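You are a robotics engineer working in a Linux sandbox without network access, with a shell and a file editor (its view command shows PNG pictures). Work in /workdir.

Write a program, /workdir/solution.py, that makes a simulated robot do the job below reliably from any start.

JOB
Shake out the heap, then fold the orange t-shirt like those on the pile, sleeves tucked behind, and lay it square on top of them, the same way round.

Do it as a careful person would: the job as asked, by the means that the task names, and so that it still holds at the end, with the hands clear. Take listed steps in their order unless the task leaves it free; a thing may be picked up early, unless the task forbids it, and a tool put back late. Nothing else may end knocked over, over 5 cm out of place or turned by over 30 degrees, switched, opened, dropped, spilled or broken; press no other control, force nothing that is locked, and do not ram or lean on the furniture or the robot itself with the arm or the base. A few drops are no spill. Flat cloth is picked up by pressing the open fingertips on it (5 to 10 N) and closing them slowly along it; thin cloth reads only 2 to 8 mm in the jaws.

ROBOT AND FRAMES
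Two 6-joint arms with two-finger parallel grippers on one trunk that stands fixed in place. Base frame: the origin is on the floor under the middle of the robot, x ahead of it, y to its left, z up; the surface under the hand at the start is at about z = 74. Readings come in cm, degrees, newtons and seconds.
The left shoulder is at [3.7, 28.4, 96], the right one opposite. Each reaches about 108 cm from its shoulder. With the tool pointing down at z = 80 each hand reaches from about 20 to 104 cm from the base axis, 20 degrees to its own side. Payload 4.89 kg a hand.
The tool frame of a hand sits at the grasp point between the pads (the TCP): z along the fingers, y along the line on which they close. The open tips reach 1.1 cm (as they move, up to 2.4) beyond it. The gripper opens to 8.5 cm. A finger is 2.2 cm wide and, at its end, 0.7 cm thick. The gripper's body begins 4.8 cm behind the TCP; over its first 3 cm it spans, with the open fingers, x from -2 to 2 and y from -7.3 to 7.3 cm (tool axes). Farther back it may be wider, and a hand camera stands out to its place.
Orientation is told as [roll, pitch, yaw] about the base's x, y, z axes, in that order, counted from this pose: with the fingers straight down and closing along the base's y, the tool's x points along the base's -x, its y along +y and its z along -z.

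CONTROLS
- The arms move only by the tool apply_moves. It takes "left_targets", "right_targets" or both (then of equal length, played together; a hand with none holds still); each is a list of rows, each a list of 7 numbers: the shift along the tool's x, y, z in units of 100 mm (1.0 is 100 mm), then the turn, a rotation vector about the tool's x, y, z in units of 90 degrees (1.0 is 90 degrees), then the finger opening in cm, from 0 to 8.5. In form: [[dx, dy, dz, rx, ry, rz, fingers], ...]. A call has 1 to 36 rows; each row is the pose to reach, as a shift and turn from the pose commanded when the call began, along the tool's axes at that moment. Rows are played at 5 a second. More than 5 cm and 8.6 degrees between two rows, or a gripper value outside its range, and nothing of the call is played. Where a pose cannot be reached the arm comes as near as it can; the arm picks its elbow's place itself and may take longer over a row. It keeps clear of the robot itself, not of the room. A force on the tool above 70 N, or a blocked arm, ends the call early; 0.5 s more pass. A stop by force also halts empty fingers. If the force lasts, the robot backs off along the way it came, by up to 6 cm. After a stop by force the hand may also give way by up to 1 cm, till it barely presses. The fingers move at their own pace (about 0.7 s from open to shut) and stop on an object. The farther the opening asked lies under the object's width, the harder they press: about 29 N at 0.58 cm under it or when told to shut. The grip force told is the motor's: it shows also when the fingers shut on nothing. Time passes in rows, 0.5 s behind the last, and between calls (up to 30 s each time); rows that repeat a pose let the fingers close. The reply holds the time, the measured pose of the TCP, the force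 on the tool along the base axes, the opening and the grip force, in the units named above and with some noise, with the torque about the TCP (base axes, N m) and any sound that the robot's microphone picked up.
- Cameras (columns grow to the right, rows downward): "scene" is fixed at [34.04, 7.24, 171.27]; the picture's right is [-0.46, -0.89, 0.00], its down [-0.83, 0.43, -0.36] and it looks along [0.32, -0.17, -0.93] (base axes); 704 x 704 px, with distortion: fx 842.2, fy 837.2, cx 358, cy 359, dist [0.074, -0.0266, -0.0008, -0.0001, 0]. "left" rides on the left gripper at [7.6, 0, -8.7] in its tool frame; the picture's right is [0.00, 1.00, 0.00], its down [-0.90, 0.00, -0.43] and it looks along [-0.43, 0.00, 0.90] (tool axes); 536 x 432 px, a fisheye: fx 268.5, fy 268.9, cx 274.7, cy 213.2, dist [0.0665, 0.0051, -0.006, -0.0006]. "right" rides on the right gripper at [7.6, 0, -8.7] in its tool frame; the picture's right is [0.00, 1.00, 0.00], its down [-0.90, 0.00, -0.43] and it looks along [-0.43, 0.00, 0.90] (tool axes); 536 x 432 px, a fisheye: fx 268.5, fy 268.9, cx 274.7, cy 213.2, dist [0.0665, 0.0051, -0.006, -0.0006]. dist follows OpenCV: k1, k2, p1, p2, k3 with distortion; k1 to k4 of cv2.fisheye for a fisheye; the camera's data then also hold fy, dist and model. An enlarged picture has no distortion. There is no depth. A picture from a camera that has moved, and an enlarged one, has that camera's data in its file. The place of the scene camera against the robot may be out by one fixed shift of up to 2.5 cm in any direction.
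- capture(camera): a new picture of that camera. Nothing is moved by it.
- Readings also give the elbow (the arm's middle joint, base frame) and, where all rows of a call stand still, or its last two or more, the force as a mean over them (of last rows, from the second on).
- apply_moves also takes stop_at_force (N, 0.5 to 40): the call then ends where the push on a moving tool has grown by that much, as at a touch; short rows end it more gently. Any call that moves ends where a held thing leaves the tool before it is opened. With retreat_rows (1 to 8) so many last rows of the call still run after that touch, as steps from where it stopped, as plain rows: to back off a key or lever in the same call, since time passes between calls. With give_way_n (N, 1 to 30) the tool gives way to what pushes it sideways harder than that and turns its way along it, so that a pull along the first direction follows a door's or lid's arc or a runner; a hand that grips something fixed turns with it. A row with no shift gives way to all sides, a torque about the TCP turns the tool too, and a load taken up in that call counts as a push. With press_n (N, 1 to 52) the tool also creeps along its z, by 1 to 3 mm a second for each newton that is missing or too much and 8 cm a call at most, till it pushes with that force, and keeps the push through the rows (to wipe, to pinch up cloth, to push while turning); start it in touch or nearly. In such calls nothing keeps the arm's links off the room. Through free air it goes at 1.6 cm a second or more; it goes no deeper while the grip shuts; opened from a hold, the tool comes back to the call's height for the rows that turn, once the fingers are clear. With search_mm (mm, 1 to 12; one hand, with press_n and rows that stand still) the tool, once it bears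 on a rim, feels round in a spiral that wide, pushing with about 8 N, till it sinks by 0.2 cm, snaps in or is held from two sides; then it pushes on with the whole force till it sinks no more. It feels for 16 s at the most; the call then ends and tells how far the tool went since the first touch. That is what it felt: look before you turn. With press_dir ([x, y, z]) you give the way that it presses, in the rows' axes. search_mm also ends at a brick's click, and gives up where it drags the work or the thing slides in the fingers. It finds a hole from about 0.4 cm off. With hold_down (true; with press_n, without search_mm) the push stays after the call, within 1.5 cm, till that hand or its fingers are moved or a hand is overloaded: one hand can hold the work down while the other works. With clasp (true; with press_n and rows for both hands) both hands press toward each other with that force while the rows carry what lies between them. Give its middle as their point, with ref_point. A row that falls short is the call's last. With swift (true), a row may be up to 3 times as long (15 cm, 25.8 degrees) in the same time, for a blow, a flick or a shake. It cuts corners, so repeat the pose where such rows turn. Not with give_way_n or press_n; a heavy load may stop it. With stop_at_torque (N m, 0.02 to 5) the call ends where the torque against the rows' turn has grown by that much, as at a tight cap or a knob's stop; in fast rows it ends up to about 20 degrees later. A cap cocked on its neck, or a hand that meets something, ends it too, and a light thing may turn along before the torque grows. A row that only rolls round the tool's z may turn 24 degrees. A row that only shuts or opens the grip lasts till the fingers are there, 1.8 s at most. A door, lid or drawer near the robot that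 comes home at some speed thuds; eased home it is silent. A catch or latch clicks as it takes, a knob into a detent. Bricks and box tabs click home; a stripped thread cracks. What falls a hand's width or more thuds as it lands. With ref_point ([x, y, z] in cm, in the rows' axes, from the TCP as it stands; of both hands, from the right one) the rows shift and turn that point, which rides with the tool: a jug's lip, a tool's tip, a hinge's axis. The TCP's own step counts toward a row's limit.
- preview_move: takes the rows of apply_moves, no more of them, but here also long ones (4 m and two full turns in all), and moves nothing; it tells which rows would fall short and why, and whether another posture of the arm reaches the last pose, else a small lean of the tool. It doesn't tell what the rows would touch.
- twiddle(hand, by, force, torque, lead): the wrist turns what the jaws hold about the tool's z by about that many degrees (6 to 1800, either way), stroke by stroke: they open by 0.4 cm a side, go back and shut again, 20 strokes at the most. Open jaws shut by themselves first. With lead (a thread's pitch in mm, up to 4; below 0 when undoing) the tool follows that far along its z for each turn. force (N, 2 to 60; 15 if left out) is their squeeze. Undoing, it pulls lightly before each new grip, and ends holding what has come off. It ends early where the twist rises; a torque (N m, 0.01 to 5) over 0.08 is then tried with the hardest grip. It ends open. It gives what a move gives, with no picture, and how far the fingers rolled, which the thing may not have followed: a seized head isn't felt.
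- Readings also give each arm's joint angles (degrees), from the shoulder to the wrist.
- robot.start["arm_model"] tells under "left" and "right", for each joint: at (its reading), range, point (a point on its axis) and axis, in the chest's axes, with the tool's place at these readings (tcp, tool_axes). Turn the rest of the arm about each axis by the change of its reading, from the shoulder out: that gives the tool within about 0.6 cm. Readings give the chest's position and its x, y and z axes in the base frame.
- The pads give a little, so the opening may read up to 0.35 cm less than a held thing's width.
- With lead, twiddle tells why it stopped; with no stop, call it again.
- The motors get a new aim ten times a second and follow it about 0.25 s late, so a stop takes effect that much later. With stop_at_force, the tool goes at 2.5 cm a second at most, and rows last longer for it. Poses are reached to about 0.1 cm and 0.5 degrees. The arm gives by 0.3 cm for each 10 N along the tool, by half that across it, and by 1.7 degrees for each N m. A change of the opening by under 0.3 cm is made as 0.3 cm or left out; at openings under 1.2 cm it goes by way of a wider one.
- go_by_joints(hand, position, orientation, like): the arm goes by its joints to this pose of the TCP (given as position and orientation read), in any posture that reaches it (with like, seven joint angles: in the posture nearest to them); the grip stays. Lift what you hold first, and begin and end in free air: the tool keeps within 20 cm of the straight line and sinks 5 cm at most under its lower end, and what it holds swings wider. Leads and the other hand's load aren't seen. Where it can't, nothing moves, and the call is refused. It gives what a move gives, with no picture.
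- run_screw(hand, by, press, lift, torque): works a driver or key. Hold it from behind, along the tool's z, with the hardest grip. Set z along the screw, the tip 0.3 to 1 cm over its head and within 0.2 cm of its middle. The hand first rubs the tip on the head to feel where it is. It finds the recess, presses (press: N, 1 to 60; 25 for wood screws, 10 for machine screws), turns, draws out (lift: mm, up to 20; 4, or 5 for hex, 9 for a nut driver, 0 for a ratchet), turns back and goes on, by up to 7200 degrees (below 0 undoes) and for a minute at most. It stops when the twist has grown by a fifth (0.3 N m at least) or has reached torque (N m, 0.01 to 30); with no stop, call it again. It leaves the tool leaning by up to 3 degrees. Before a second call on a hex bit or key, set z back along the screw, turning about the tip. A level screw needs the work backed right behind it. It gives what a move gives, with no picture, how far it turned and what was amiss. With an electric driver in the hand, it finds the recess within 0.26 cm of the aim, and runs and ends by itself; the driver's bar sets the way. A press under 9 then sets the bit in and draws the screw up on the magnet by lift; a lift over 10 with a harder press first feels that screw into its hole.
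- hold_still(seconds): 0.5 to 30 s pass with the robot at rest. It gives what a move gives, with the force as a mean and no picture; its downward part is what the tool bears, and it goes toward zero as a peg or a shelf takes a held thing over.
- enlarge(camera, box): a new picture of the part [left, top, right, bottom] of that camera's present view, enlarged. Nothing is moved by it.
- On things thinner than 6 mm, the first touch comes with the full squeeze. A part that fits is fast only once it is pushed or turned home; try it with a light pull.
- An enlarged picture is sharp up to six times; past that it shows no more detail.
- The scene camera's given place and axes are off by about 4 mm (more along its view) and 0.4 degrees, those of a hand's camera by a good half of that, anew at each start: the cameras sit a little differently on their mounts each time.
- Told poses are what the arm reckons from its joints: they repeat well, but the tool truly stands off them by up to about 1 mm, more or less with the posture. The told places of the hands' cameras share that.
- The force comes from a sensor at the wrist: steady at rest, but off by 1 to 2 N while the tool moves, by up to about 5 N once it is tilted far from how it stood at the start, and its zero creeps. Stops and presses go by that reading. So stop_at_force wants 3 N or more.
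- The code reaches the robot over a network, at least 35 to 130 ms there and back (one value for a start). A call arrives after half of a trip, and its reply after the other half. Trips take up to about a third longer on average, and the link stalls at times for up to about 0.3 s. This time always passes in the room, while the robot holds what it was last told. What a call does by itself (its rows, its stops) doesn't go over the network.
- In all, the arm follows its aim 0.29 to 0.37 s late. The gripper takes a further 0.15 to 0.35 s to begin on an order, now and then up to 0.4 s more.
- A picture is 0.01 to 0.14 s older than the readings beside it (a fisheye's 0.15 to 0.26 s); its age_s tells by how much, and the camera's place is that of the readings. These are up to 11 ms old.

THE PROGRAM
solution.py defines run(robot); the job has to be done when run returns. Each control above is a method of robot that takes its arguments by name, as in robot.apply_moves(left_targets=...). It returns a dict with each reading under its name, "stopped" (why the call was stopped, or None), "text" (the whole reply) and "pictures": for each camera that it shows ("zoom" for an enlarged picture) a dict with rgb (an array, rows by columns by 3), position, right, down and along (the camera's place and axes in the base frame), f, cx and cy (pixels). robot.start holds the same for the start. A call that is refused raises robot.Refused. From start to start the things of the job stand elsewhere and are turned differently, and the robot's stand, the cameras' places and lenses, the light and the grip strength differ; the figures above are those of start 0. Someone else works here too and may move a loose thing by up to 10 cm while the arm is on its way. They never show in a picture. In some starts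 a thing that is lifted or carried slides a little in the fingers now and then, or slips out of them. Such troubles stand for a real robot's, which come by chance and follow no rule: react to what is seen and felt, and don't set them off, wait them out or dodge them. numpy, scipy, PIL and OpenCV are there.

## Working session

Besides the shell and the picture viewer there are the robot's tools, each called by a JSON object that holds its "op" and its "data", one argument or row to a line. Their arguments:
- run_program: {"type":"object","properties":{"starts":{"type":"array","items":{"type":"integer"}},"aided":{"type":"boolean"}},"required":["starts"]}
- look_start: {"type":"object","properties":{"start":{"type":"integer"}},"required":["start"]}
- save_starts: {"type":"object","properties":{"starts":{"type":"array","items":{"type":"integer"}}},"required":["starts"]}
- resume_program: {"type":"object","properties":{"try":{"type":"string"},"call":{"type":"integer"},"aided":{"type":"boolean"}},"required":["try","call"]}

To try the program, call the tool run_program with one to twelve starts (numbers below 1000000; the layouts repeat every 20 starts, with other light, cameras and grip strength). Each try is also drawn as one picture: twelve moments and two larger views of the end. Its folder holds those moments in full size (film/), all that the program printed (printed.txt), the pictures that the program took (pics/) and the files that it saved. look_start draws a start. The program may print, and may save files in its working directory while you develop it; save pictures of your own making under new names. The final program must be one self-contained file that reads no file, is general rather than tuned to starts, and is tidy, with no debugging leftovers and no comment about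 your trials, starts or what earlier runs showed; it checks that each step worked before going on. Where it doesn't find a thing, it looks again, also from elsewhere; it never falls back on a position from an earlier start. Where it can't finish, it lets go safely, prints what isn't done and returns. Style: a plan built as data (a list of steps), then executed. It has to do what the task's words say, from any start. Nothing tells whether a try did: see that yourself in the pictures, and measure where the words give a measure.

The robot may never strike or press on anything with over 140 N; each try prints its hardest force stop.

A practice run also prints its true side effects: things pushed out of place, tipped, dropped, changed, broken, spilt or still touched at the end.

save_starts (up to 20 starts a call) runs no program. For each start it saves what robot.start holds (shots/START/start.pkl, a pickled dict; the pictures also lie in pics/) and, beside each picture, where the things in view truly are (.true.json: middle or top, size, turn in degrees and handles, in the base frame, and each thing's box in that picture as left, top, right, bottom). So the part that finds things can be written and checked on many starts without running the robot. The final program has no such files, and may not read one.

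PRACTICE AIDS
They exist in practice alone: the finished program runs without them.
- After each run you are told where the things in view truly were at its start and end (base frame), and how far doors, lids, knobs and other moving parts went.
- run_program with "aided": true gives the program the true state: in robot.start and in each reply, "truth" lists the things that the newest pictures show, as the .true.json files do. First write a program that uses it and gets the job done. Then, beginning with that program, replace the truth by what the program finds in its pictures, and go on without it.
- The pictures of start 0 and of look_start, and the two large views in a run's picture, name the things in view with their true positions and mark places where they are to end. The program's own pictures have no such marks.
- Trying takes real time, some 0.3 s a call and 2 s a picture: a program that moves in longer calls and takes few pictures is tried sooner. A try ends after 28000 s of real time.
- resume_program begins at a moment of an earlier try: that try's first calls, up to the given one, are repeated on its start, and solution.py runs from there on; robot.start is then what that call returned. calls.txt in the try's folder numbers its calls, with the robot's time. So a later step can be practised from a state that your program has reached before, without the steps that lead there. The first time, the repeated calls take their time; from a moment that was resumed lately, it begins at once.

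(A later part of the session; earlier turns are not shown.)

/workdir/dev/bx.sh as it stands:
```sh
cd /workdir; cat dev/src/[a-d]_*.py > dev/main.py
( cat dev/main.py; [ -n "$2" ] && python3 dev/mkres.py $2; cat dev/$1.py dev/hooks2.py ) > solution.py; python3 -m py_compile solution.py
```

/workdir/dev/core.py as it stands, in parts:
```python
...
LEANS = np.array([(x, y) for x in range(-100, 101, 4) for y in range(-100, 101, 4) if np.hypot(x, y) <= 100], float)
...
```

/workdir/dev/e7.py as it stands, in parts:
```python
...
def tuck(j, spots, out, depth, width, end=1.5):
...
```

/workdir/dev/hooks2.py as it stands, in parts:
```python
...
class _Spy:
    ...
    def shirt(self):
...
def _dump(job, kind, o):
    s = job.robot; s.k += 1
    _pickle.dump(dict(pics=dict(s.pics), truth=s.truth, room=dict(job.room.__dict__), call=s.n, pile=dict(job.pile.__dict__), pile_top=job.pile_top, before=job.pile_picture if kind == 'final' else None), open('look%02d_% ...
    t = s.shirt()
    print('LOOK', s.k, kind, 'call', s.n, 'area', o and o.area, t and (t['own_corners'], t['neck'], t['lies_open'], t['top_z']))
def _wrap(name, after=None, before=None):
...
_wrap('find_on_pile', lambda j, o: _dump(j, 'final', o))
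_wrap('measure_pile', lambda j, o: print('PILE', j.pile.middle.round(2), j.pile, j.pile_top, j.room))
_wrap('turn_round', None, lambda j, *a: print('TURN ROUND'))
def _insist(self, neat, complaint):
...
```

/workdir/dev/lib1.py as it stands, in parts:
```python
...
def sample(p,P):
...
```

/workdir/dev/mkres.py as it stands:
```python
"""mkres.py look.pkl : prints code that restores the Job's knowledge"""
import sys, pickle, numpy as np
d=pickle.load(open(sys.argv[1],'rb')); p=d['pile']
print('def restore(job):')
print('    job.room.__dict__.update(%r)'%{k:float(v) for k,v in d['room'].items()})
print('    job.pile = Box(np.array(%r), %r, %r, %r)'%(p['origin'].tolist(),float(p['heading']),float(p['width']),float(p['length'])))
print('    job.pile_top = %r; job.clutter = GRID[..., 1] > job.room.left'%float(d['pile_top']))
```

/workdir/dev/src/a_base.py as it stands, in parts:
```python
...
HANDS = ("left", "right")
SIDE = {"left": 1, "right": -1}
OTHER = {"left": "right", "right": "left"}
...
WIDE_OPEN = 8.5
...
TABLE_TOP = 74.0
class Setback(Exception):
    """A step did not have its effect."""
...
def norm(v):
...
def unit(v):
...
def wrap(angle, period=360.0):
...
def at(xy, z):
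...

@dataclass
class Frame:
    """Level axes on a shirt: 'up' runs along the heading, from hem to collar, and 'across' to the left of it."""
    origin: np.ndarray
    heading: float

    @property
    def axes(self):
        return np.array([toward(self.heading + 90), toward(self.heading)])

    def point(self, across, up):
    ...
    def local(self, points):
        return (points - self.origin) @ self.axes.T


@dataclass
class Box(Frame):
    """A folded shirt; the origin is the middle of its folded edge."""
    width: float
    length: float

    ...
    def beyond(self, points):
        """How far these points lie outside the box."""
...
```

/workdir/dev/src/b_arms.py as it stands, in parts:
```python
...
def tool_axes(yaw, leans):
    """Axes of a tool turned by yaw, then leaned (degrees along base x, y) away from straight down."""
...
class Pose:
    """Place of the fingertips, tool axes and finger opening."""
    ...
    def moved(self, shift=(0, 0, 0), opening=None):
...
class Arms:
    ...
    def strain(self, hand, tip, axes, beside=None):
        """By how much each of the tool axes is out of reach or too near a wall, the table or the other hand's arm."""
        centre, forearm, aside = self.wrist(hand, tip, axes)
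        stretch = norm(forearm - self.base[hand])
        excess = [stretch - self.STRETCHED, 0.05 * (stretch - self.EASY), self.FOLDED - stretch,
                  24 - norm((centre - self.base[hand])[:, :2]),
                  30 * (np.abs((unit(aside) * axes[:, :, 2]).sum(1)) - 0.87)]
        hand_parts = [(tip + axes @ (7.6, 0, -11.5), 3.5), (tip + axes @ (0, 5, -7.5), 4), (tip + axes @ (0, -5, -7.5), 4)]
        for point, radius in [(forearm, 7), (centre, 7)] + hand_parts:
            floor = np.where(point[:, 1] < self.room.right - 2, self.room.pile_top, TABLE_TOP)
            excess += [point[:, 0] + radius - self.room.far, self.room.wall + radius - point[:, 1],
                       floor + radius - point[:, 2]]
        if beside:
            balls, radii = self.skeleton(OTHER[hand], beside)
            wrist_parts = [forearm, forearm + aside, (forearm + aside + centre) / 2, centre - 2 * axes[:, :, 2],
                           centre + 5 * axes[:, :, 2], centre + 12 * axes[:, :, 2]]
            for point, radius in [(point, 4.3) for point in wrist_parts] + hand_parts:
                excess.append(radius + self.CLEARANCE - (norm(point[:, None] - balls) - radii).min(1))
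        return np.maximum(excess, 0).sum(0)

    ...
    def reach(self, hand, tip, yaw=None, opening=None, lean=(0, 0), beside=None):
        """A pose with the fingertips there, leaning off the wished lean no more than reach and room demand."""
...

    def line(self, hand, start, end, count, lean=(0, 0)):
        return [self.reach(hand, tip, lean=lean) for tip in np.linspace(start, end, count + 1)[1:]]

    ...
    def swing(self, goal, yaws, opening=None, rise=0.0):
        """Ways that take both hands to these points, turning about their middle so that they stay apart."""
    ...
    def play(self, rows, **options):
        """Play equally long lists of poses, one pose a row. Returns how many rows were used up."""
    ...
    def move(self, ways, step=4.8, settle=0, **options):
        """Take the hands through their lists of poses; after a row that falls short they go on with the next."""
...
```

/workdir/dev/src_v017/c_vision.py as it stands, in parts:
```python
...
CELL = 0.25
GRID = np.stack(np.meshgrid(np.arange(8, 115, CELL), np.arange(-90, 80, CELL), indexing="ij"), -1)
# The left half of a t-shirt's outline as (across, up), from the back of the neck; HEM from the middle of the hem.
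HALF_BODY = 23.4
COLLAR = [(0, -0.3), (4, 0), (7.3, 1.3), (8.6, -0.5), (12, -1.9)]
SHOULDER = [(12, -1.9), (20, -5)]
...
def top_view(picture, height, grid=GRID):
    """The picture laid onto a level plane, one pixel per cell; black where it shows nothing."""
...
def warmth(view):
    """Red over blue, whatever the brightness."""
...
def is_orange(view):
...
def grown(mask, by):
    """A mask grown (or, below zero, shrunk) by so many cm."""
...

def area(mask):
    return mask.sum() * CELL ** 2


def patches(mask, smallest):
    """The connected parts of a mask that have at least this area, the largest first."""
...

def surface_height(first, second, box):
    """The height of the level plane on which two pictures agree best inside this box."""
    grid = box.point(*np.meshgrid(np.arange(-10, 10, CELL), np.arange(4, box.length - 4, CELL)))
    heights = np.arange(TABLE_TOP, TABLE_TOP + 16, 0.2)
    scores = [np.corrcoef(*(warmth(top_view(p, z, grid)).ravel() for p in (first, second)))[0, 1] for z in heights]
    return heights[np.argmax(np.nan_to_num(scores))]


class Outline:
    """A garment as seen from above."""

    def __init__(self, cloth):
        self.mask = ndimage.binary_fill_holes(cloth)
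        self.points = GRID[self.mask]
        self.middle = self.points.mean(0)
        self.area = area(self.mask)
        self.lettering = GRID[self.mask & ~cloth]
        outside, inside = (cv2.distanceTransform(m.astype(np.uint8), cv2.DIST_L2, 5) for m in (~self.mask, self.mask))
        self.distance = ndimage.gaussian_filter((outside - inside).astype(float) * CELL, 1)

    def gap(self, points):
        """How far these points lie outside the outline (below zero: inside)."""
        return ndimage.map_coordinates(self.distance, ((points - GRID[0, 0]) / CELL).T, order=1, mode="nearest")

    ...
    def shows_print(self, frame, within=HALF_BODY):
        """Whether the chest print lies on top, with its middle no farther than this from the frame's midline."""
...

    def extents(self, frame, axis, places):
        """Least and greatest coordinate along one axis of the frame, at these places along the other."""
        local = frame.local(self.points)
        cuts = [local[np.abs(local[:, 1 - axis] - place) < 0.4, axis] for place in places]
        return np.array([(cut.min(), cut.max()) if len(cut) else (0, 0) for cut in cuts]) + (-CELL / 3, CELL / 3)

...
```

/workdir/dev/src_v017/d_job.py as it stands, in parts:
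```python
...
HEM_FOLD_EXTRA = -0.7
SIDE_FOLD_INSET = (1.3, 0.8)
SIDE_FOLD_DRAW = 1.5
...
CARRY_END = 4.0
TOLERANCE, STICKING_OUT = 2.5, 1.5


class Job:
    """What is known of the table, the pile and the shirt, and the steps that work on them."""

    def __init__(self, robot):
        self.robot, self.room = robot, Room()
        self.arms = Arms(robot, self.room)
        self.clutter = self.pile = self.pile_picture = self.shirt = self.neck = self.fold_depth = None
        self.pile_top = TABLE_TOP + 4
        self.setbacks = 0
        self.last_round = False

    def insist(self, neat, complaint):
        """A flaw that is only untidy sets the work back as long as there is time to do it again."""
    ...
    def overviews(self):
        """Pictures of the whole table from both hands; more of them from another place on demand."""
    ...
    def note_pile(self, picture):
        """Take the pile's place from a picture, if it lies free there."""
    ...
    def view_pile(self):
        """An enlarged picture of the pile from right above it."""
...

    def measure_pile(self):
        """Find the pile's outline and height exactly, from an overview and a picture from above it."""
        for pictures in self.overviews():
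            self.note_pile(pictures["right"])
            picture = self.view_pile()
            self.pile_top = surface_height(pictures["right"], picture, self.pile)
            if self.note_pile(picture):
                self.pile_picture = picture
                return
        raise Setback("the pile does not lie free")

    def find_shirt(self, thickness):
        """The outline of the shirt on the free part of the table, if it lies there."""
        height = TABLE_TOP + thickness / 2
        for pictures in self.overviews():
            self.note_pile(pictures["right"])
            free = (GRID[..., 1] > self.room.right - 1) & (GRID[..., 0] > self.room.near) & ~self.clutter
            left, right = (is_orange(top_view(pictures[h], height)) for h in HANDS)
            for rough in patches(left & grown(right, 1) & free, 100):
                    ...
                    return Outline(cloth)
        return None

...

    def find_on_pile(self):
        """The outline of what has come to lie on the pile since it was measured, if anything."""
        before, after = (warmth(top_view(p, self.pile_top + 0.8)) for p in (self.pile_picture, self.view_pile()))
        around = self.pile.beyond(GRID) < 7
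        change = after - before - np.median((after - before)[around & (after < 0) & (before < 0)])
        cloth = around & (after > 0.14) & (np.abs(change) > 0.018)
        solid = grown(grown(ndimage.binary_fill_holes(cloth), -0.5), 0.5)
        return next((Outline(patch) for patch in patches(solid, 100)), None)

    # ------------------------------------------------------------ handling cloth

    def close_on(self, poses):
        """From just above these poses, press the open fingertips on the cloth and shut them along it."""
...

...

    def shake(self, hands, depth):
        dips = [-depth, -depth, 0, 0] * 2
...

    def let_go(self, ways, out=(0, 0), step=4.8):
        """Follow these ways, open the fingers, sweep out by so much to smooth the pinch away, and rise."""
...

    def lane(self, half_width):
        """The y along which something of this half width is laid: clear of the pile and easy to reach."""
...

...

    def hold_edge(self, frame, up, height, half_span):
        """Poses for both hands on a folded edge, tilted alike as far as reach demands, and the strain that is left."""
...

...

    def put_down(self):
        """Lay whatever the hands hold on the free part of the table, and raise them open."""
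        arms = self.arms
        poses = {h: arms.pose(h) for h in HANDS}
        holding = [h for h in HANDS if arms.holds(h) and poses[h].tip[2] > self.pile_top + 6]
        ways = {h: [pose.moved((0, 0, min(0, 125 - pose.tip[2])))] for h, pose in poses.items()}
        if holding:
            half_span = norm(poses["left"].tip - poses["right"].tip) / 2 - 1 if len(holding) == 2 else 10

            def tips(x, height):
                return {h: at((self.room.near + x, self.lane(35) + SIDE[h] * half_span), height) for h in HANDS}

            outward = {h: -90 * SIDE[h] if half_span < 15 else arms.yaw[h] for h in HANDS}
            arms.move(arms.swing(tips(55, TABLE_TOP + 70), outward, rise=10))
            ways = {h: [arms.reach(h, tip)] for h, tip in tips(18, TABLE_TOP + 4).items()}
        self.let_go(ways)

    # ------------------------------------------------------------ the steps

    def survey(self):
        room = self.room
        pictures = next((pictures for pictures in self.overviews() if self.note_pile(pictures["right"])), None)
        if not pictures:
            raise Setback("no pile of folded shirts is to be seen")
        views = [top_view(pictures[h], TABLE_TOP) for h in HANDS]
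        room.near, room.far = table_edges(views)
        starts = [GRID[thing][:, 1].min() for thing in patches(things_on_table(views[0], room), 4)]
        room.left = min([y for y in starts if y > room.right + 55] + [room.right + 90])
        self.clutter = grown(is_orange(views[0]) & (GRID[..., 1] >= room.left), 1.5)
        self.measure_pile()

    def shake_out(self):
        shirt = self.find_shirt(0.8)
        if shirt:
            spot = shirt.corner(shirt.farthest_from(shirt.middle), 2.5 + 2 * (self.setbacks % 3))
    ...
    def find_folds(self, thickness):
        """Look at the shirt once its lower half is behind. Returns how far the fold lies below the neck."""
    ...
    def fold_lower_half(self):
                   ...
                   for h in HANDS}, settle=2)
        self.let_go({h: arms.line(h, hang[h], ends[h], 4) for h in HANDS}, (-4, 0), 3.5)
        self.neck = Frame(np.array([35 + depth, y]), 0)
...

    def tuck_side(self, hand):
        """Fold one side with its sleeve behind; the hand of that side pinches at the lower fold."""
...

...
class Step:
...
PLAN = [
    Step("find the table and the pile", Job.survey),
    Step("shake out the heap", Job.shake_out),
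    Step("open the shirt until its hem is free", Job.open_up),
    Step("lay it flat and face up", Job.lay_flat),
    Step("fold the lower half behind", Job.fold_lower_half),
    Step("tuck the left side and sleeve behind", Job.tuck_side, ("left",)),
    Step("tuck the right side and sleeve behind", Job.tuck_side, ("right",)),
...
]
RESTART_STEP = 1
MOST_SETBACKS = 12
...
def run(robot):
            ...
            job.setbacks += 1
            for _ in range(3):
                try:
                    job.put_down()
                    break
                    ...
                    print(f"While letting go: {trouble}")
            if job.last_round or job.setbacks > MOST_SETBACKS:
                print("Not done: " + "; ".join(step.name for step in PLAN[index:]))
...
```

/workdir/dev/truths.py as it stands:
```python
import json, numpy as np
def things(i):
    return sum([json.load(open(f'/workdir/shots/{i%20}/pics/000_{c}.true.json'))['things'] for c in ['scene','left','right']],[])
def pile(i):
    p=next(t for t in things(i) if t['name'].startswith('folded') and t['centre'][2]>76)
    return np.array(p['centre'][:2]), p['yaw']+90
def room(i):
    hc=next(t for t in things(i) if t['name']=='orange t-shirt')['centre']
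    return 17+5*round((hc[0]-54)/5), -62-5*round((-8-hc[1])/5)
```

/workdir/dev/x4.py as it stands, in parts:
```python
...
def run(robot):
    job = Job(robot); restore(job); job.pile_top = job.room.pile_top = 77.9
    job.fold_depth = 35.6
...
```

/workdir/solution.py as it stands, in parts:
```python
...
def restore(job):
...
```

```bash
cd /workdir/dev; cp -r src src_v021; python3 - <<'EOF'
import re
p='src/d_job.py'; s=open(p).read()

def cut(a,b,new):
    global s
    i=s.index(a); j=s.index(b,i); s=s[:i]+new+s[j:]
def rep(a,b,n=1):
    global s
    assert s.count(a)>=1,a
    s=s.replace(a,b) if n==0 else s.replace(a,b,n)

cut('SIDE_FOLD_INSET =','TOLERANCE,','''TUCK_INSET = {"near": 2.6, "far": 4.0}
TUCK_OPENING = {"near": 5.5, "far": 6.8}
TUCK_SWEEP = 3.5
SLIDE_PAST = 0.7
''')
rep('''class Job:''','''@dataclass
class Hold:
    """Where a hand's shut fingers stand on the shirt, and from which bearing and how far they gather the cloth."""
    across: float
    up: float
    side: float
    opening: float


class Job:''')
rep('''        self.pile_top = TABLE_TOP + 4\n''','')
rep('self.pile_top','self.room.pile_top',0)
rep('top_view(picture, self.room.pile_top - 0.8)','top_view(picture, self.room.pile_top - 1)')
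cut('    def measure_pile(self):','    def find_shirt','''    def feel_pile_top(self):
        arms = self.arms
        above = arms.reach("right", at(self.pile.middle, TABLE_TOP + 16), 0, 3.0)
        arms.move({"right": [above]})
        arms.move({"right": [above.moved((0, 0, -15))]}, 0.5, stop_at_force=3)
        self.room.pile_top = arms.pose("right").tip[2]
        arms.move({"right": [above]})

    def measure_pile(self):
        """Find the pile's outline exactly, in a picture from above it."""
        for pictures in self.overviews():
            self.note_pile(pictures["right"])
            picture = self.view_pile()
            if self.note_pile(picture):
                self.pile_picture = picture
                return
        raise Setback("the pile does not lie free")

''')
cut('    def find_on_pile(self):','    # ------------------------------------------------------------ handling','''    def find_on_pile(self):
        """The outline of the pile with what has come to lie on it since it was measured, if anything has."""
        height = self.room.pile_top + 0.8
        before, after = (top_view(picture, height) for picture in (self.pile_picture, self.view_pile()))
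        around, change = self.pile.beyond(GRID) < 7, warmth(after) - warmth(before)
        change -= np.median(change[around & (warmth(after) < 0) & (warmth(before) < 0)])
        cloth = around & is_orange(after)
        return Outline(patches(cloth, 0)[0]) if patches(grown(cloth & (np.abs(change) > 0.018), -0.5), 80) else None

''')
cut('    def close_on(self, poses):','    def shake(self','''    def close_on(self, poses, sides=dict.fromkeys(HANDS, (0, 0))):
        """Press the open fingertips on the cloth and shut them along it, to end in these poses.

        A hand that is given a side gathers from there alone: its other finger stands still and pins the cloth.
        """
        arms = self.arms

        def gaping(hand, share, shift):
            pose = poses[hand]
            opening = share * pose.opening
            return pose.moved(opening / 2 * at(sides[hand], abs(pose.axes[2, 1])) + shift, opening)

        for wider, force in (0, 7), (1.5, 10):
            poses = {h: pose.moved(opening=min(pose.opening + wider, WIDE_OPEN)) for h, pose in poses.items()}
            arms.move({h: [gaping(h, 1, (0, 0, z)) for z in [3] * (4 if wider else 1) + [1.2, 0]] for h in poses})
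            shares = [1, 0.8, 0.6, 0.4, 0.2, 0, 0, 0]
            arms.play({h: [gaping(h, share, 0.08 * (-1) ** i * pose.axes[:, 0] + (0, 0, -0.25))
                           for i, share in enumerate(shares)] for h, pose in poses.items()}, press_n=force)
            poses = {h: pose for h, pose in poses.items() if not arms.holds(h)}
            if not poses:
                return
            arms.move({h: [arms.pose(h).moved((0, 0, 3))] for h in poses})
        raise Setback("the fingers caught no cloth")

    def pinch(self, spots, opening=5.0, slack=35.0, turn_after=0.0, height=TABLE_TOP + 0.6):
        """Pinch the cloth at each hand's (point, closing bearing); a hand without one waits aside."""
        arms = self.arms
        yaws, poses = dict.fromkeys(HANDS, 0), {}
        for h, (point, closing) in spots.items():
            yaws[h], poses[h] = arms.over(h, at(point, height), closing, opening, slack, turn_after)
        goal = {h: poses[h].tip + (0, 0, 16) if h in poses else at((36, 34 * SIDE[h]), 135) for h in HANDS}
        ways = arms.swing(goal, yaws, opening)
        arms.move({h: ways[h] + [poses[h].moved((0, 0, 7))] if h in poses else ways[h] for h in HANDS})
        self.close_on(poses)

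    def ways_with(self, holds, stations, opened=False):
        """Ways that take both holds through stations of (shirt's frame, height, lean of each hand along y)."""
        ways = {"right": [], "left": []}
        for frame, height, leans in stations:
            beside = None
            for h, way in ways.items():
                hold = holds[h]
                tip, yaw = at(frame.point(hold.across, hold.up), height), frame.heading + wrap(hold.side - 90, 180)
                beside = self.arms.reach(h, tip, yaw, opened * hold.opening, (0, leans.get(h, 0)), beside)
                way.append(beside)
        return ways

    def take_hold(self, holds, frame, height):
        """Pinch both holds through all layers. Returns the height of what the shirt lies on."""
        ways = self.ways_with(holds, [(frame, height + above, {}) for above in (25, 7, 0)], True)
        self.arms.move({h: way[:-1] for h, way in ways.items()})
        self.close_on({h: way[-1] for h, way in ways.items()}, {h: toward(frame.heading + holds[h].side) for h in HANDS})

''')
cut('    def let_go(self','    def lane','''    def let_go(self, ways, outs=dict.fromkeys(HANDS, (0, 0)), step=4.8):
        """Follow these ways, open the fingers, sweep each hand out by so much to smooth its pinch away, and rise."""
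        self.arms.move(ways, step)
        sweep = [(0.05, 0), (0.12, 0), (0.2, 0), (1, 0.3), (1.1, 11)]
        self.arms.move({h: [way[-1].moved(at(share * np.array(outs[h]), rise), 4.3) for share, rise in sweep]
                        for h, way in ways.items()}, 4)

''')
cut('    def hold_edge(self','    # ------------------------------------------------------------ the steps','''    def put_down(self):
        """Lay what hangs from the hands on the free part of the table."""
        arms = self.arms
        tips = {h: arms.pose(h).tip for h in HANDS}
        holding = [h for h in HANDS if arms.holds(h) and tips[h][2] > self.room.pile_top + 9]
        if not holding:
            return
        half_span = norm(tips["left"] - tips["right"]) / 2 - 1 if len(holding) == 2 else 16

        def goal(x, height):
            return {h: at((self.room.near + x, self.lane(35) + SIDE[h] * half_span), TABLE_TOP + height) for h in HANDS}

        yaws = {h: -90 * SIDE[h] if half_span < 15 else arms.yaw[h] for h in HANDS}
        arms.move(arms.swing(goal(55, 66), yaws, rise=8 * all(tip[2] < 110 for tip in tips.values())))
        self.let_go({h: [arms.reach(h, tip)] for h, tip in goal(18, 4).items()})

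    def withdraw(self, hand):
        """Open one hand and take it up and to its own side."""
        arms = self.arms
        pose = arms.pose(hand).moved(opening=max(arms.grip[hand], 4.5))
        if arms.grip[hand] < pose.opening:
            arms.play({hand: [pose] * 3})
        clear = at(pose.tip[:2] + 4 * unit(arms.base[hand] - pose.tip)[:2], np.clip(pose.tip[2], 100, 135))
        arms.move({hand: [Pose(clear, pose.axes, pose.opening), arms.reach(hand, (50, 30 * SIDE[hand], 130))]})

    def recover(self):
        """After a setback: lay the shirt down and free both hands, whatever stands in the way of one of them."""
        for action, *arguments in [(self.put_down,)] + [(self.withdraw, h) for h in HANDS * 2]:
            try:
                action(*arguments)
            except Setback as trouble:
                print(f"While letting go: {trouble}")

''')
rep('''1.5)
        self.measure_pile()''','''1.5)
        self.feel_pile_top()
        self.measure_pile()''')
rep('''for h in HANDS}, (-4, 0), 3.5)''','''for h in HANDS}, dict.fromkeys(HANDS, (-4, 0)), 3.5)''')
cut('    def tuck_side(self','@dataclass\nclass Step','''    def tuck(self, hand, start, end, surface, travel, height):
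        """Fold the side of this hand behind, with its sleeve, while the shirt's frame goes from start to end."""
        side, half = SIDE[hand], self.pile.width / 2
        holds = {hand: Hold(side * (half - TUCK_INSET["near"]), 3.3 - self.fold_depth, 90 * side, TUCK_OPENING["near"]),
                 OTHER[hand]: Hold(side * (half - TUCK_INSET["far"]), -8.7, 90 * side, TUCK_OPENING["far"])}
        self.take_hold(holds, start, surface + 0.8)

        def ways(frame, shares):
            return self.ways_with(holds, [(frame.shifted(-side * inward * travel, inward), surface + 2 + up * (height - 2),
                                           {hand: -20 * side}) for inward, up in shares])

        self.arms.move(ways(start, [(0.3, 0.34), (1, 1)]), 4, settle=2)
        outs = dict.fromkeys(HANDS, side * TUCK_SWEEP * end.axes[0])
        self.let_go(ways(end, [(1, 0.88), (0.45, 0.38), (0, 0)]), outs, 3.5)

    def right_edge(self):
        """How far the shirt reaches to the right of its midline, from the fold up to the shoulder."""
        return -self.shirt.extents(self.neck, 0, np.arange(2 - self.fold_depth, -5))[:, 0]

    def tuck_right_side(self):
        self.tuck("right", self.neck, self.neck.shifted(-0.7, 0), TABLE_TOP, 22, 26)
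        self.fold_depth = self.find_folds(1.6)
        self.insist(np.abs(self.right_edge() - self.pile.width / 2).max() < 2.2, "the right side is not folded straight")

    def place_on_pile(self):
        """Where the neck's frame belongs."""
        return self.pile.shifted(0, (self.pile.length + self.fold_depth - COLLAR_TIPS) / 2)

    def find_neck_on_pile(self):
        """The outline of the stack, and the frame of the shirt's neck as told by its chest print."""
        stack = self.find_on_pile()
        if not stack or not stack.shows_print(self.pile, 6):
            raise Setback("the shirt does not lie face up on the pile")
        return stack, stack.follow_print(self.shirt, self.neck, self.pile.heading)

    def slide_onto_pile(self):
        self.measure_pile()
        top, goal = self.room.pile_top, self.place_on_pile().shifted(-SLIDE_PAST, 0)
        up = 5.5 - self.fold_depth
        across = next((a for a in np.arange(-8, 0, 0.5) if self.arms.reaches("left", at(goal.point(a - 1, up), top + 3))), 0)
        holds = {"left": Hold(across, up, 180, 6.5), "right": Hold(4.3 - self.right_edge()[-4:].mean(), -6.5, -90, 5.5)}
        self.take_hold(holds, self.neck, TABLE_TOP + 1.2)
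        start = self.neck.shifted(-3, 0)
        rest = norm(goal.origin - start.origin)
        stations = [(start, TABLE_TOP + 4, 0), (goal.toward(start, min(27 / rest, 0.8)), top + 7, -16),
                    (goal.toward(start, 10 / rest), top + 6.5, -24), (goal, top + 1.9, -24)]
        ways = self.ways_with(holds, [(frame, z, dict.fromkeys(HANDS, lean)) for frame, z, lean in stations])
        self.let_go(ways, {"left": -4.5 * goal.axes[1], "right": -3.5 * goal.axes[0]}, 3)

    def tuck_left_side(self):
        place, (_, neck) = self.place_on_pile(), self.find_neck_on_pile()
        off = place.local(neck.point(0, -self.fold_depth / 2))
        if norm(off) > 4:
            raise Setback("the shirt has not come to lie over the pile")
        start = place.shifted(off[0] - max(off[0], 0) / 2, off[1])
        self.tuck("left", start, start.shifted(max(-off[0], 0.3), 0), self.room.pile_top, 18.5, 21)

    def check_stack(self):
        place, (stack, neck) = self.place_on_pile(), self.find_neck_on_pile()
        corners = np.array([1, -1, -1, 1]) * self.pile.width / 2, np.array([0, 0, -1, -1]) * self.fold_depth
        off = np.abs(place.local(neck.point(*corners)) - np.transpose(corners)).max()
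        over = self.pile.beyond(stack.points).max()
        self.insist(off < TOLERANCE, f"the shirt lies {off:.1f} cm off the pile's edges")
        self.insist(over < TOLERANCE, f"cloth hangs {over:.1f} cm over the pile's edges")


''')
cut('    Step("tuck the left side','RESTART_STEP','''    Step("tuck the right side and sleeve behind", Job.tuck_right_side),
    Step("bring the folded side over the pile", Job.slide_onto_pile),
    Step("tuck the left side and sleeve behind and lay the shirt down", Job.tuck_left_side),
    Step("see that it lies square on the pile", Job.check_stack),
]
''')
cut('            for _ in range(3):\n                try:\n                    job.put_down','            if job.last_round or','            job.recover()\n')
rep('''        """Pinch both holds through all layers. Returns the height of what the shirt lies on."""\n''','')
open(p,'w').write(s)

p='src/a_base.py'; s=open(p).read()
rep('''        return (points - self.origin) @ self.axes.T
''','''        return (points - self.origin) @ self.axes.T

    def shifted(self, across, up):
        return Frame(self.point(across, up), self.heading)

    def toward(self, other, share):
        return Frame(self.origin + share * (other.origin - self.origin), self.heading + share * (other.heading - self.heading))
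''')
open(p,'w').write(s)

p='src/b_arms.py'; s=open(p).read()
rep('''    def line(self''','''    def reaches(self, hand, tip):
        return self.strain(hand, tip, tool_axes(-90 * SIDE[hand], self.LEANS[norm(self.LEANS) < 50])).min() < 0.2

    def line(self''')
open(p,'w').write(s)

p='src/c_vision.py'; s=open(p).read()
cut('def surface_height','class Outline','')
rep('HALF_BODY = 23.4\nCOLLAR = [(0, -0.3), (4, 0), (7.3, 1.3)','HALF_BODY, COLLAR_TIPS = 23.4, 1.3\nCOLLAR = [(0, -0.3), (4, 0), (7.3, COLLAR_TIPS)')
rep('''def area(mask):''','''def sample(image, points):
    return ndimage.map_coordinates(image, ((points - GRID[0, 0]) / CELL).T, order=1, mode="nearest")


def area(mask):''')
rep('''ndimage.map_coordinates(self.distance, ((points - GRID[0, 0]) / CELL).T, order=1, mode="nearest")''','sample(self.distance, points)')
rep('''        self.lettering = GRID[self.mask & ~cloth]
''','''        self.ink = self.mask & ~cloth
        self.lettering = GRID[self.ink]
''')
rep('''    def extents(self''','''    def follow_print(self, earlier, frame, heading):
        """Where a frame of an earlier outline lies now, judged by the chest print; it faces about this heading."""
        middle = np.median(frame.local(earlier.lettering), axis=0)
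        places = middle[:, None] + np.mgrid[-9:9:0.4, -8:8:0.4].reshape(2, -1)
        guess = np.r_[np.median(self.lettering, axis=0) - middle @ Frame(0, heading).axes, heading]
        for blur in 5, 2:
            then, now = (ndimage.gaussian_filter(outline.ink * 1.0, blur) for outline in (earlier, self))
            wanted = sample(then, frame.point(*places))
            guess = least_squares(lambda p: sample(now, Frame(p[:2], p[2]).point(*places)) - wanted, guess).x
        return Frame(guess[:2], guess[2])

    def extents(self''')
open(p,'w').write(s)

p='hooks2.py'; s=open(p).read()
s=s.replace('job.pile_top','job.room.pile_top').replace('j.pile_top, ','')
rep("_wrap('turn_round'","""def _neck(j, r):
    place = j.place_on_pile()
    print('ONPILE neck', place.local(r[1].origin).round(2), 'mid', (place.local(r[1].point(0, -18)) + (0, 18)).round(2), 'turn %.1f' % (r[1].heading - place.heading), 'over %.1f' % j.pile.beyond(r[0].points).max())
_wrap('find_neck_on_pile', _neck)
_wrap('find_folds', lambda j, d: print('FOLDS depth %.1f' % d, j.neck.origin.round(1), round(j.neck.heading, 1), 'edges', j.shirt.extents(j.neck, 0, np.arange(2 - d, -4, 4)).T.round(1).tolist()))
_wrap('turn_round'""")
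rep("pile=dict(job.pile.__dict__),","pile=dict(job.pile.__dict__), neck=job.neck and dict(job.neck.__dict__), depth=job.fold_depth,")
open(p,'w').write(s)
p='mkres.py'; s=open(p).read()
s=s.replace("job.pile_top = %r; job.clutter = GRID[..., 1] > job.room.left'%float(d['pile_top']))","job.room.pile_top = 77.9; job.clutter = GRID[..., 1] > job.room.left')")
open(p,'w').write(s)
EOF
cat > x5.py <<'EOF'
STRICT = False
def configure(robot): pass
def resumed(job):
    restore(job)
    job.neck = Frame(np.array([70, job.lane(31)]), 0)
    job.fold_depth = job.find_folds(1.2)
    job.feel_pile_top()
    job.last_round = True
PLAN[:5] = [Step('resume', resumed)]
EOF
cd /workdir; sh dev/bx.sh x5 runs/017_start38/look06_foldlowerhalf.pkl; cat dev/fake.py
```

```text
"""Kinematic stand-in for the robot, to catch crashes and check clearances before a real try."""
import numpy as np, pickle, json, sys
from scipy.spatial.transform import Rotation as Rot
sys.path.insert(0,'/workdir/dev')
from kin import K, DOWN
def segdist(a,b,c,d):
    s=np.linspace(0,1,12)[:,None]; A=a+s*(b-a); B=c+s*(d-c)
    return np.linalg.norm(A[:,None]-B[None],axis=-1).min()
def caps(h,q):
    p,R,P,A=K[h].fk(q); n=(P[1]-P[0])/np.linalg.norm(P[1]-P[0]); W=p-24.2*R[:,2]
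    e=P[2]+n*13.1
    return [('sh',P[0],P[1]+2*n,6.5),('upper',P[1],e,5.5),('elb',P[2],e+2*n,6.2),('fore',P[2],P[3],4.7),('w1',P[3],P[4],4.2),('w2',P[4]+(P[4]-W)*.2,W,4.2),('w3',W-2*R[:,2],p-8*R[:,2],4.2),
      ('body',p+R@[0,-5,-5.5],p+R@[0,5,-5.5],2.3),('fing',p-4*R[:,2],p+1*R[:,2],1.4),('cam',p+R@[4,0,-10],p+R@[8,0,-10],2.5)]
class Fake:
    class Refused(Exception): pass
    def __init__(s,i,wall=None):
        s.start=pickle.load(open(f'/workdir/shots/{i}/start.pkl','rb'))
        s.start['truth']=sum([json.load(open(f'/workdir/shots/{i}/pics/000_{c}.true.json'))['things'] for c in ['scene','left','right']],[])
        hc=next(t for t in s.start['truth'] if t['name']=='orange t-shirt')['centre']
        s.near=17+5*round((hc[0]-54)/5); s.wall=-62-5*round((-8-hc[1])/5)
        s.st=dict(s.start); s.q={h:np.radians(s.start[h+'_joint angles'])[[0,1,3,4,5,6]] for h in K}
    def apply_moves(s,left_targets=None,right_targets=None,swift=False,**kw):
        T={h:t for h,t in [('left',left_targets),('right',right_targets)] if t}
        n=len(next(iter(T.values()))); assert 1<=n<=36 and all(len(t)==n for t in T.values())
        p0={h:np.array(s.st[h+'_position']) for h in K}; R0={h:Rot.from_euler('xyz',s.st[h+'_orientation'],degrees=True).as_matrix()@DOWN for h in K}
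        s.st=dict(s.st); notes={}
        def note(k,v,txt):
            if k not in notes or v>notes[k][0]: notes[k]=(v,txt)
        if 'stop_at_force' in kw: n=max(1,n//3)
        for i in range(n):
            for h,t in T.items():
                r=np.array(t[i]); pr=np.array(t[i-1]) if i else np.zeros(7); m=3 if swift else 1
                assert np.linalg.norm(r[:3]-pr[:3])<=0.5*m and 0<=r[6]<=8.5,(r,pr)
                assert np.degrees((Rot.from_rotvec(r[3:6]*np.pi/2)*Rot.from_rotvec(pr[3:6]*np.pi/2).inv()).magnitude())<=8.6*m
                p=p0[h]+R0[h]@r[:3]*10; R=R0[h]@Rot.from_rotvec(r[3:6]*np.pi/2).as_matrix()
                s.q[h],e,_=K[h].ik(p,R,s.q[h])
                if e>0.01: note('ik'+h,e,f'IK {h} r{i} {p.round()} err {e*30:.1f} q {np.degrees(s.q[h]).round()}')
                s.st[h+'_position']=p.tolist(); s.st[h+'_orientation']=Rot.from_matrix(R@DOWN).as_euler('xyz',degrees=True).tolist(); s.st[h+'_opening']=max(r[6],0.7)
            C={h:caps(h,s.q[h]) for h in K}
            for a in C['left']:
                for b in C['right']:
                    d=segdist(a[1],a[2],b[1],b[2])-a[3]-b[3]
                    if d<2: note('self',-d,f'ARMS r{i} {a[0]}-{b[0]} {d:.1f}')
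            for h in K:
                for a in C[h][2:]:
                    d=min(min(a[1][1],a[2][1])-s.wall,s.near+80-max(a[1][0],a[2][0]))-a[3]
                    if d<1: note('wall',-d,f'WALL r{i} {h} {a[0]} {d:.1f}')
        s.st['clock']+=0.2*n+0.7; s.st['text']='\n'.join('!! '+v[1] for v in notes.values()); s.st['stopped']=None
        return s.st
    def capture(s,camera): return dict(s.st,pictures=s.start['pictures'])
    def enlarge(s,camera,box): return dict(s.st,pictures={'zoom':s.start['pictures'][camera]})
    def hold_still(s,seconds): return s.st
```

{"op": "resume_program", "data": {
  "try": "017_start38",
  "call": 69,
  "aided": true
}}

```text
start 38: the program ran to its end; ended at 224 s after 35 calls; force stops 0; side effects: none; picture: runs/022_start38/film.png
truly, at the start (base frame, cm): orange t-shirt middle [64.9, -21.2, 78.4], its own corners (two of the hem, then the upper outer ends) [[74.2, -20.4, 74.4], [63.8, -23.1, 74.2], [72.9, -8.7, 75.2], [71.7, -27.2, 74.1]], the middle of its top edge [53.9, -18.1, 74.5], 12% lying open; folded orange t-shirt middle [53.3, -51.6, 76.9], turned -99.0 degrees; folded orange t-shirt middle [54.8, -51.5, 74.9], turned -102.0 degrees
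truly, at the end (base frame, cm): orange t-shirt middle [52.7, -47.2, 77.9], its own corners (two of the hem, then the upper outer ends) [[63.4, -31.9, 74.1], [62.9, -58.2, 78.9], [61.5, -46.3, 78.0], [61.7, -22.4, 74.9]], the middle of its top edge [70.6, -53.5, 78.1], 39% lying open
```

```bash
cd /workdir; grep -v '^ *$' runs/022_*/printed.txt | cut -c1-220 | head -60; python3 /tmp/w/fin.py 4 450 /tmp/w/a.png "runs/022_*/look*.pkl"
```

```text
STEP resume call 0 t 154.1
   #1 rows 3 t 156.3 +2.2 real 1 L [41.9, 18.0, 144.0] [0, -8, 0] o8.52 F[1.2, 0.0, -0.1] R [41.8, -17.9, 144.1] [0, -8, 0] o8.47 F[0.5, -0.1, -0.5]  
LOOK 1 resumed call 4 area 1719.625 ([[59.5, 22.9, 74.1], [61.4, -17.9, 74.1], [61.8, -23.3, 76.8], [57.8, 30.7, 75.3]], [70.8, 2.8, 74.3], 0.5, 77.5)
FOLDS depth 36.2 [70.5  2.4] 1.2 edges [[-24.3, -24.4, -24.5, -25.8, -27.1, -28.2, -28.5, -22.6], [23.9, 23.6, 23.5, 26.9, 27.3, 29.0, 27.6, 20.3]]
   #5 rows 14 t 160.5 +4.2 real 2 R [53.0, -51.2, 92.5] [0, 0, 0] o3.00 F[-0.9, -0.1, -0.2]  
   #6 rows 31 t 166.5 +6.0 real 3 R [53.2, -51.0, 80.3] [0, 0, 0] o3.00 F[-0.3, 0.2, -0.3] {'stop_at_force': 3} stopped in row 27 (right hand): the force on the tool changed by as much as was asked; the
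   #7 rows 3 t 167.8 +1.3 real 1 R [53.1, -51.0, 92.4] [0, 0, 0] o3.00 F[-0.5, -0.3, -0.9]  
STEP tuck the right side and sleeve behind call 7 t 167.8
   #8 rows 16 t 171.9 +4.1 real 2 L [61.9, -8.0, 83.5] [0, 0, 1] o6.72 F[-0.3, 0.0, 0.3] R [37.7, -9.8, 83.8] [0, 0, 1] o5.47 F[0.3, 0.8, 0.5]  
   #9 rows 4 t 173.4 +1.5 real 4 L [62.1, -11.4, 76.5] [0, 0, 1] o6.72 F[-0.1, -0.4, 0.7] R [37.8, -12.7, 76.8] [0, 0, 1] o5.47 F[0.3, -0.5, 1.8]  
   #10 rows 8 t 177.3 +3.9 real 33 L [62.1, -8.1, 76.9] [0, 0, 1] o0.67 F[-0.7, -0.4, 13.6] R [37.9, -9.8, 76.8] [0, 0, 1] o0.55 F[0.5, 1.4, 10.1] {'press_n': 7} 
   #11 rows 11 t 180.3 +3.0 real 26 L [62.4, 14.0, 101.8] [0, 0, 1] o0.65 F[-0.1, 0.1, -0.7] R [38.4, 11.2, 101.9] [20, 0, 1] o0.53 F[-0.2, 0.3, -0.8]  
   #12 rows 10 t 183.2 +2.9 real 21 L [62.1, -8.7, 78.4] [0, 0, 1] o0.65 F[-0.3, 0.6, 0.8] R [37.7, -11.4, 78.2] [20, -1, 1] o0.53 F[0.5, 1.2, -0.2]  
   #13 rows 7 t 185.4 +2.2 real 11 L [62.1, -12.5, 89.1] [0, 0, 1] o4.37 F[0.1, 0.1, -0.4] R [37.9, -15.2, 89.0] [20, 0, 1] o4.32 F[-0.6, 0.6, -0.6]  
   #14 rows 18 t 189.8 +4.4 real 2 L [41.8, 18.2, 143.9] [0, -8, 0] o8.52 F[1.0, 0.0, 0.3] R [42.0, -18.0, 144.1] [0, -8, 0] o8.47 F[0.7, 0.0, -0.7]  
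LOOK 2 tuckrightside call 17 area 1353.75 ([[59.2, 22.7, 74.1], [62.6, -3.6, 75.1], [58.0, 7.1, 74.1], [57.2, 30.5, 75.3]], [68.8, 1.4, 74.2], 0.4, 77.2)
FOLDS depth 36.1 [69.7  2.4] 2.8 edges [[-14.3, -14.3, -14.5, -14.7, -14.6, -14.6, -14.5, -14.7], [22.9, 23.7, 23.5, 27.0, 27.4, 27.7, 28.2, 21.8]]
STEP bring the folded side over the pile call 17 t 189.8
   #18 rows 3 t 191.7 +1.9 real 1 L [41.8, 17.9, 144.0] [0, -8, 0] o8.52 F[1.1, 0.5, 0.3] R [41.9, -18.0, 144.0] [0, -8, 0] o8.47 F[0.5, -0.3, -0.6]  
   #21 rows 10 t 194.8 +3.1 real 2 L [42.0, 18.0, 136.1] [0, 0, 0] o8.52 F[-0.3, 0.0, 0.2] R [57.1, -44.0, 136.1] [0, 4, 0] o8.47 F[-0.4, 0.3, 0.3]  
PILE [ 53.42 -51.18] Box(origin=array([ 35.79730715, -47.94415086]), heading=np.float64(-10.399930810799786), width=np.float64(27.962499938746625), length=np.float64(35.83505600205693)) Room(near=27.75, far=107.5, wall=n
   #24 rows 15 t 199.6 +4.8 real 3 L [39.7, -6.8, 83.7] [0, 0, -87] o6.41 F[0.0, -0.1, 0.0] R [63.8, -8.1, 84.2] [0, 0, 3] o5.47 F[-0.4, 0.2, 0.5]  
   #25 rows 4 t 201.2 +1.6 real 4 L [36.3, -7.2, 77.0] [0, 0, -87] o6.41 F[-0.1, 0.5, 1.1] R [63.8, -11.0, 77.2] [0, 0, 3] o5.47 F[-0.1, 0.1, 0.6]  
   #26 rows 8 t 204.2 +3.0 real 24 L [39.7, -7.1, 77.2] [0, 0, -87] o0.67 F[0.4, 0.2, 7.1] R [63.9, -8.2, 77.2] [0, 0, 3] o0.65 F[-1.0, -0.9, 6.9] {'press_n': 7} 
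   #27 rows 21 t 209.5 +5.3 real 49 L [38.7, -55.9, 81.5] [17, -37, -106] o0.48 F[1.6, 2.8, 1.7] R [62.2, -63.0, 81.6] [-23, -4, -10] o0.65 F[-0.9, 1.8, 3.0]  
   #28 rows 7 t 211.6 +2.1 real 18 L [33.8, -55.0, 92.1] [18, -37, -107] o4.27 F[0.9, 0.5, -2.5] R [61.4, -66.9, 92.7] [-24, -4, -9] o4.32 F[0.2, 0.3, 0.1]  
STEP tuck the left side and sleeve behind and lay the shirt down call 28 t 211.6
   #29 rows 21 t 216.6 +5.0 real 3 L [42.0, 18.0, 136.0] [0, 0, 0] o8.28 F[0.3, 0.1, -0.2] R [57.6, -44.2, 136.0] [0, 4, 0] o8.33 F[-0.8, 0.2, 0.2]  
LOOK 3 final call 31 area 1187.6875 ([[63.4, -31.9, 74.1], [62.9, -58.2, 78.9], [61.5, -46.3, 78.0], [61.7, -22.4, 74.9]], [70.6, -53.5, 78.1], 0.39, 81.5)
ONPILE neck [ 0.61 -0.02] mid [ 0.35 -0.01] turn 0.8 over 7.0
Could not tuck the left side and sleeve behind and lay the shirt down: the shirt has not come to lie over the pile
   #32 rows 5 t 218.8 +2.2 real 1 L [50.0, 30.0, 131.1] [0, 0, 0] o8.28 F[-0.1, -0.1, -0.1]  
   #33 rows 5 t 220.5 +1.7 real 1 R [50.0, -30.0, 131.1] [0, 0, 0] o8.33 F[0.2, 0.1, 0.1]  
   #34 rows 2 t 221.8 +1.3 real 1 L [50.0, 30.0, 131.0] [0, 0, 0] o8.28 F[0.1, 0.0, -0.2]  
   #35 rows 2 t 223.9 +2.1 real 1 R [49.8, -30.0, 131.2] [0, 0, 0] o8.33 F[-0.2, 0.5, -0.2]  
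Not done: tuck the left side and sleeve behind and lay the shirt down; see that it lies square on the pile
..........
```

View /tmp/w/a.png

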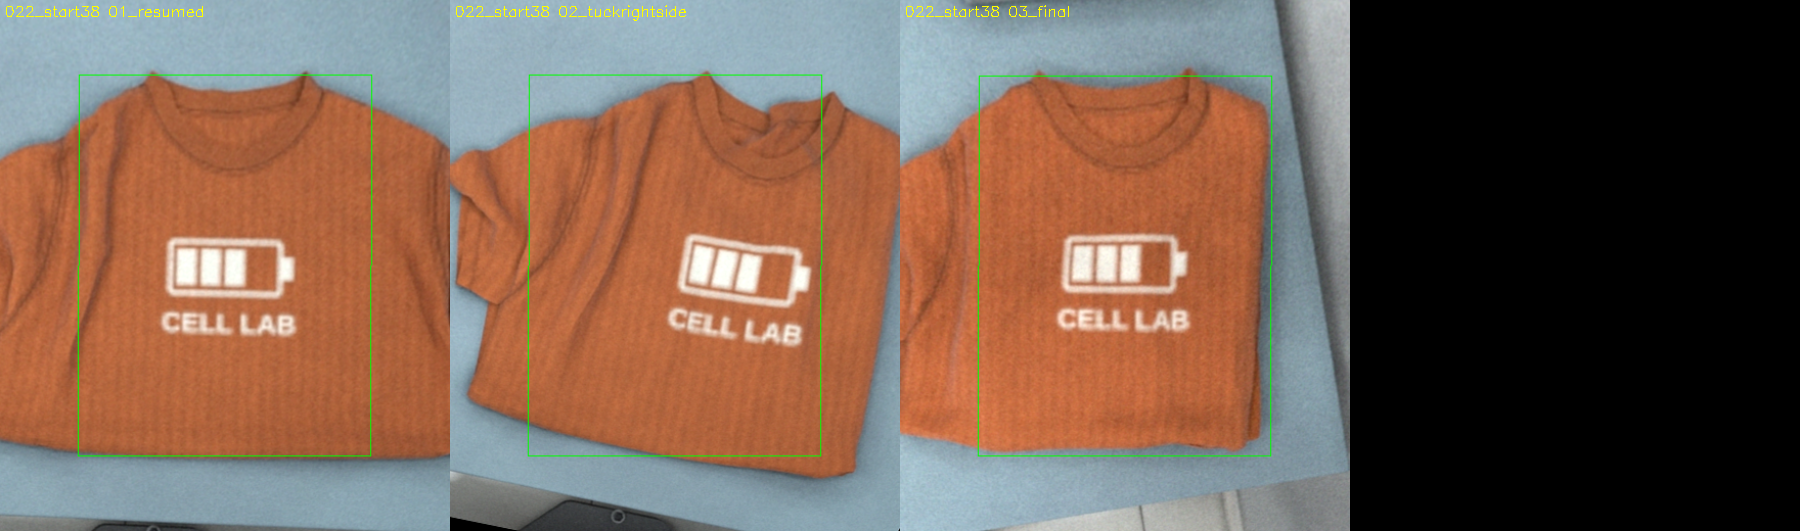

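```bash
cd /workdir; python3 - <<'EOF'
p='dev/src/d_job.py'; s=open(p).read()
s=s.replace("off = place.local(neck.point(0, -self.fold_depth / 2))","off = place.shifted(0, -self.fold_depth / 2).local(neck.point(0, -self.fold_depth / 2))")
open(p,'w').write(s)
EOF
sh dev/bx.sh x5 runs/017_start38/look06_foldlowerhalf.pkl; tail -12 runs/022_start38/calls.txt | cut -c1-100
```

```text
93 199.6 s apply_moves
94 201.2 s apply_moves
95 204.2 s apply_moves
96 209.5 s apply_moves
97 211.6 s apply_moves
98 216.6 s apply_moves
99 216.8 s capture
100 216.9 s enlarge
101 218.8 s apply_moves
102 220.5 s apply_moves
103 221.8 s apply_moves
104 223.9 s apply_moves
```

{"op": "resume_program", "data": {
  "try": "017_start38",
  "call": 69,
  "aided": true
}}

```text
start 38: the program ran to its end; ended at 243 s after 42 calls; force stops 0; side effects: none; picture: runs/023_start38/film.png
truly, at the start (base frame, cm): orange t-shirt middle [64.9, -21.2, 78.4], its own corners (two of the hem, then the upper outer ends) [[74.2, -20.4, 74.4], [63.8, -23.1, 74.2], [72.9, -8.7, 75.2], [71.7, -27.2, 74.1]], the middle of its top edge [53.9, -18.1, 74.5], 12% lying open; folded orange t-shirt middle [53.3, -51.6, 76.9], turned -99.0 degrees; folded orange t-shirt middle [54.8, -51.5, 74.9], turned -102.0 degrees
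truly, at the end (base frame, cm): orange t-shirt middle [69.1, -39.7, 78.1], its own corners (two of the hem, then the upper outer ends) [[54.9, -22.8, 74.2], [69.0, -50.6, 78.4], [65.1, -46.2, 78.0], [70.6, -41.1, 76.2]], the middle of its top edge [82.2, -44.2, 77.6], 22% lying open
```

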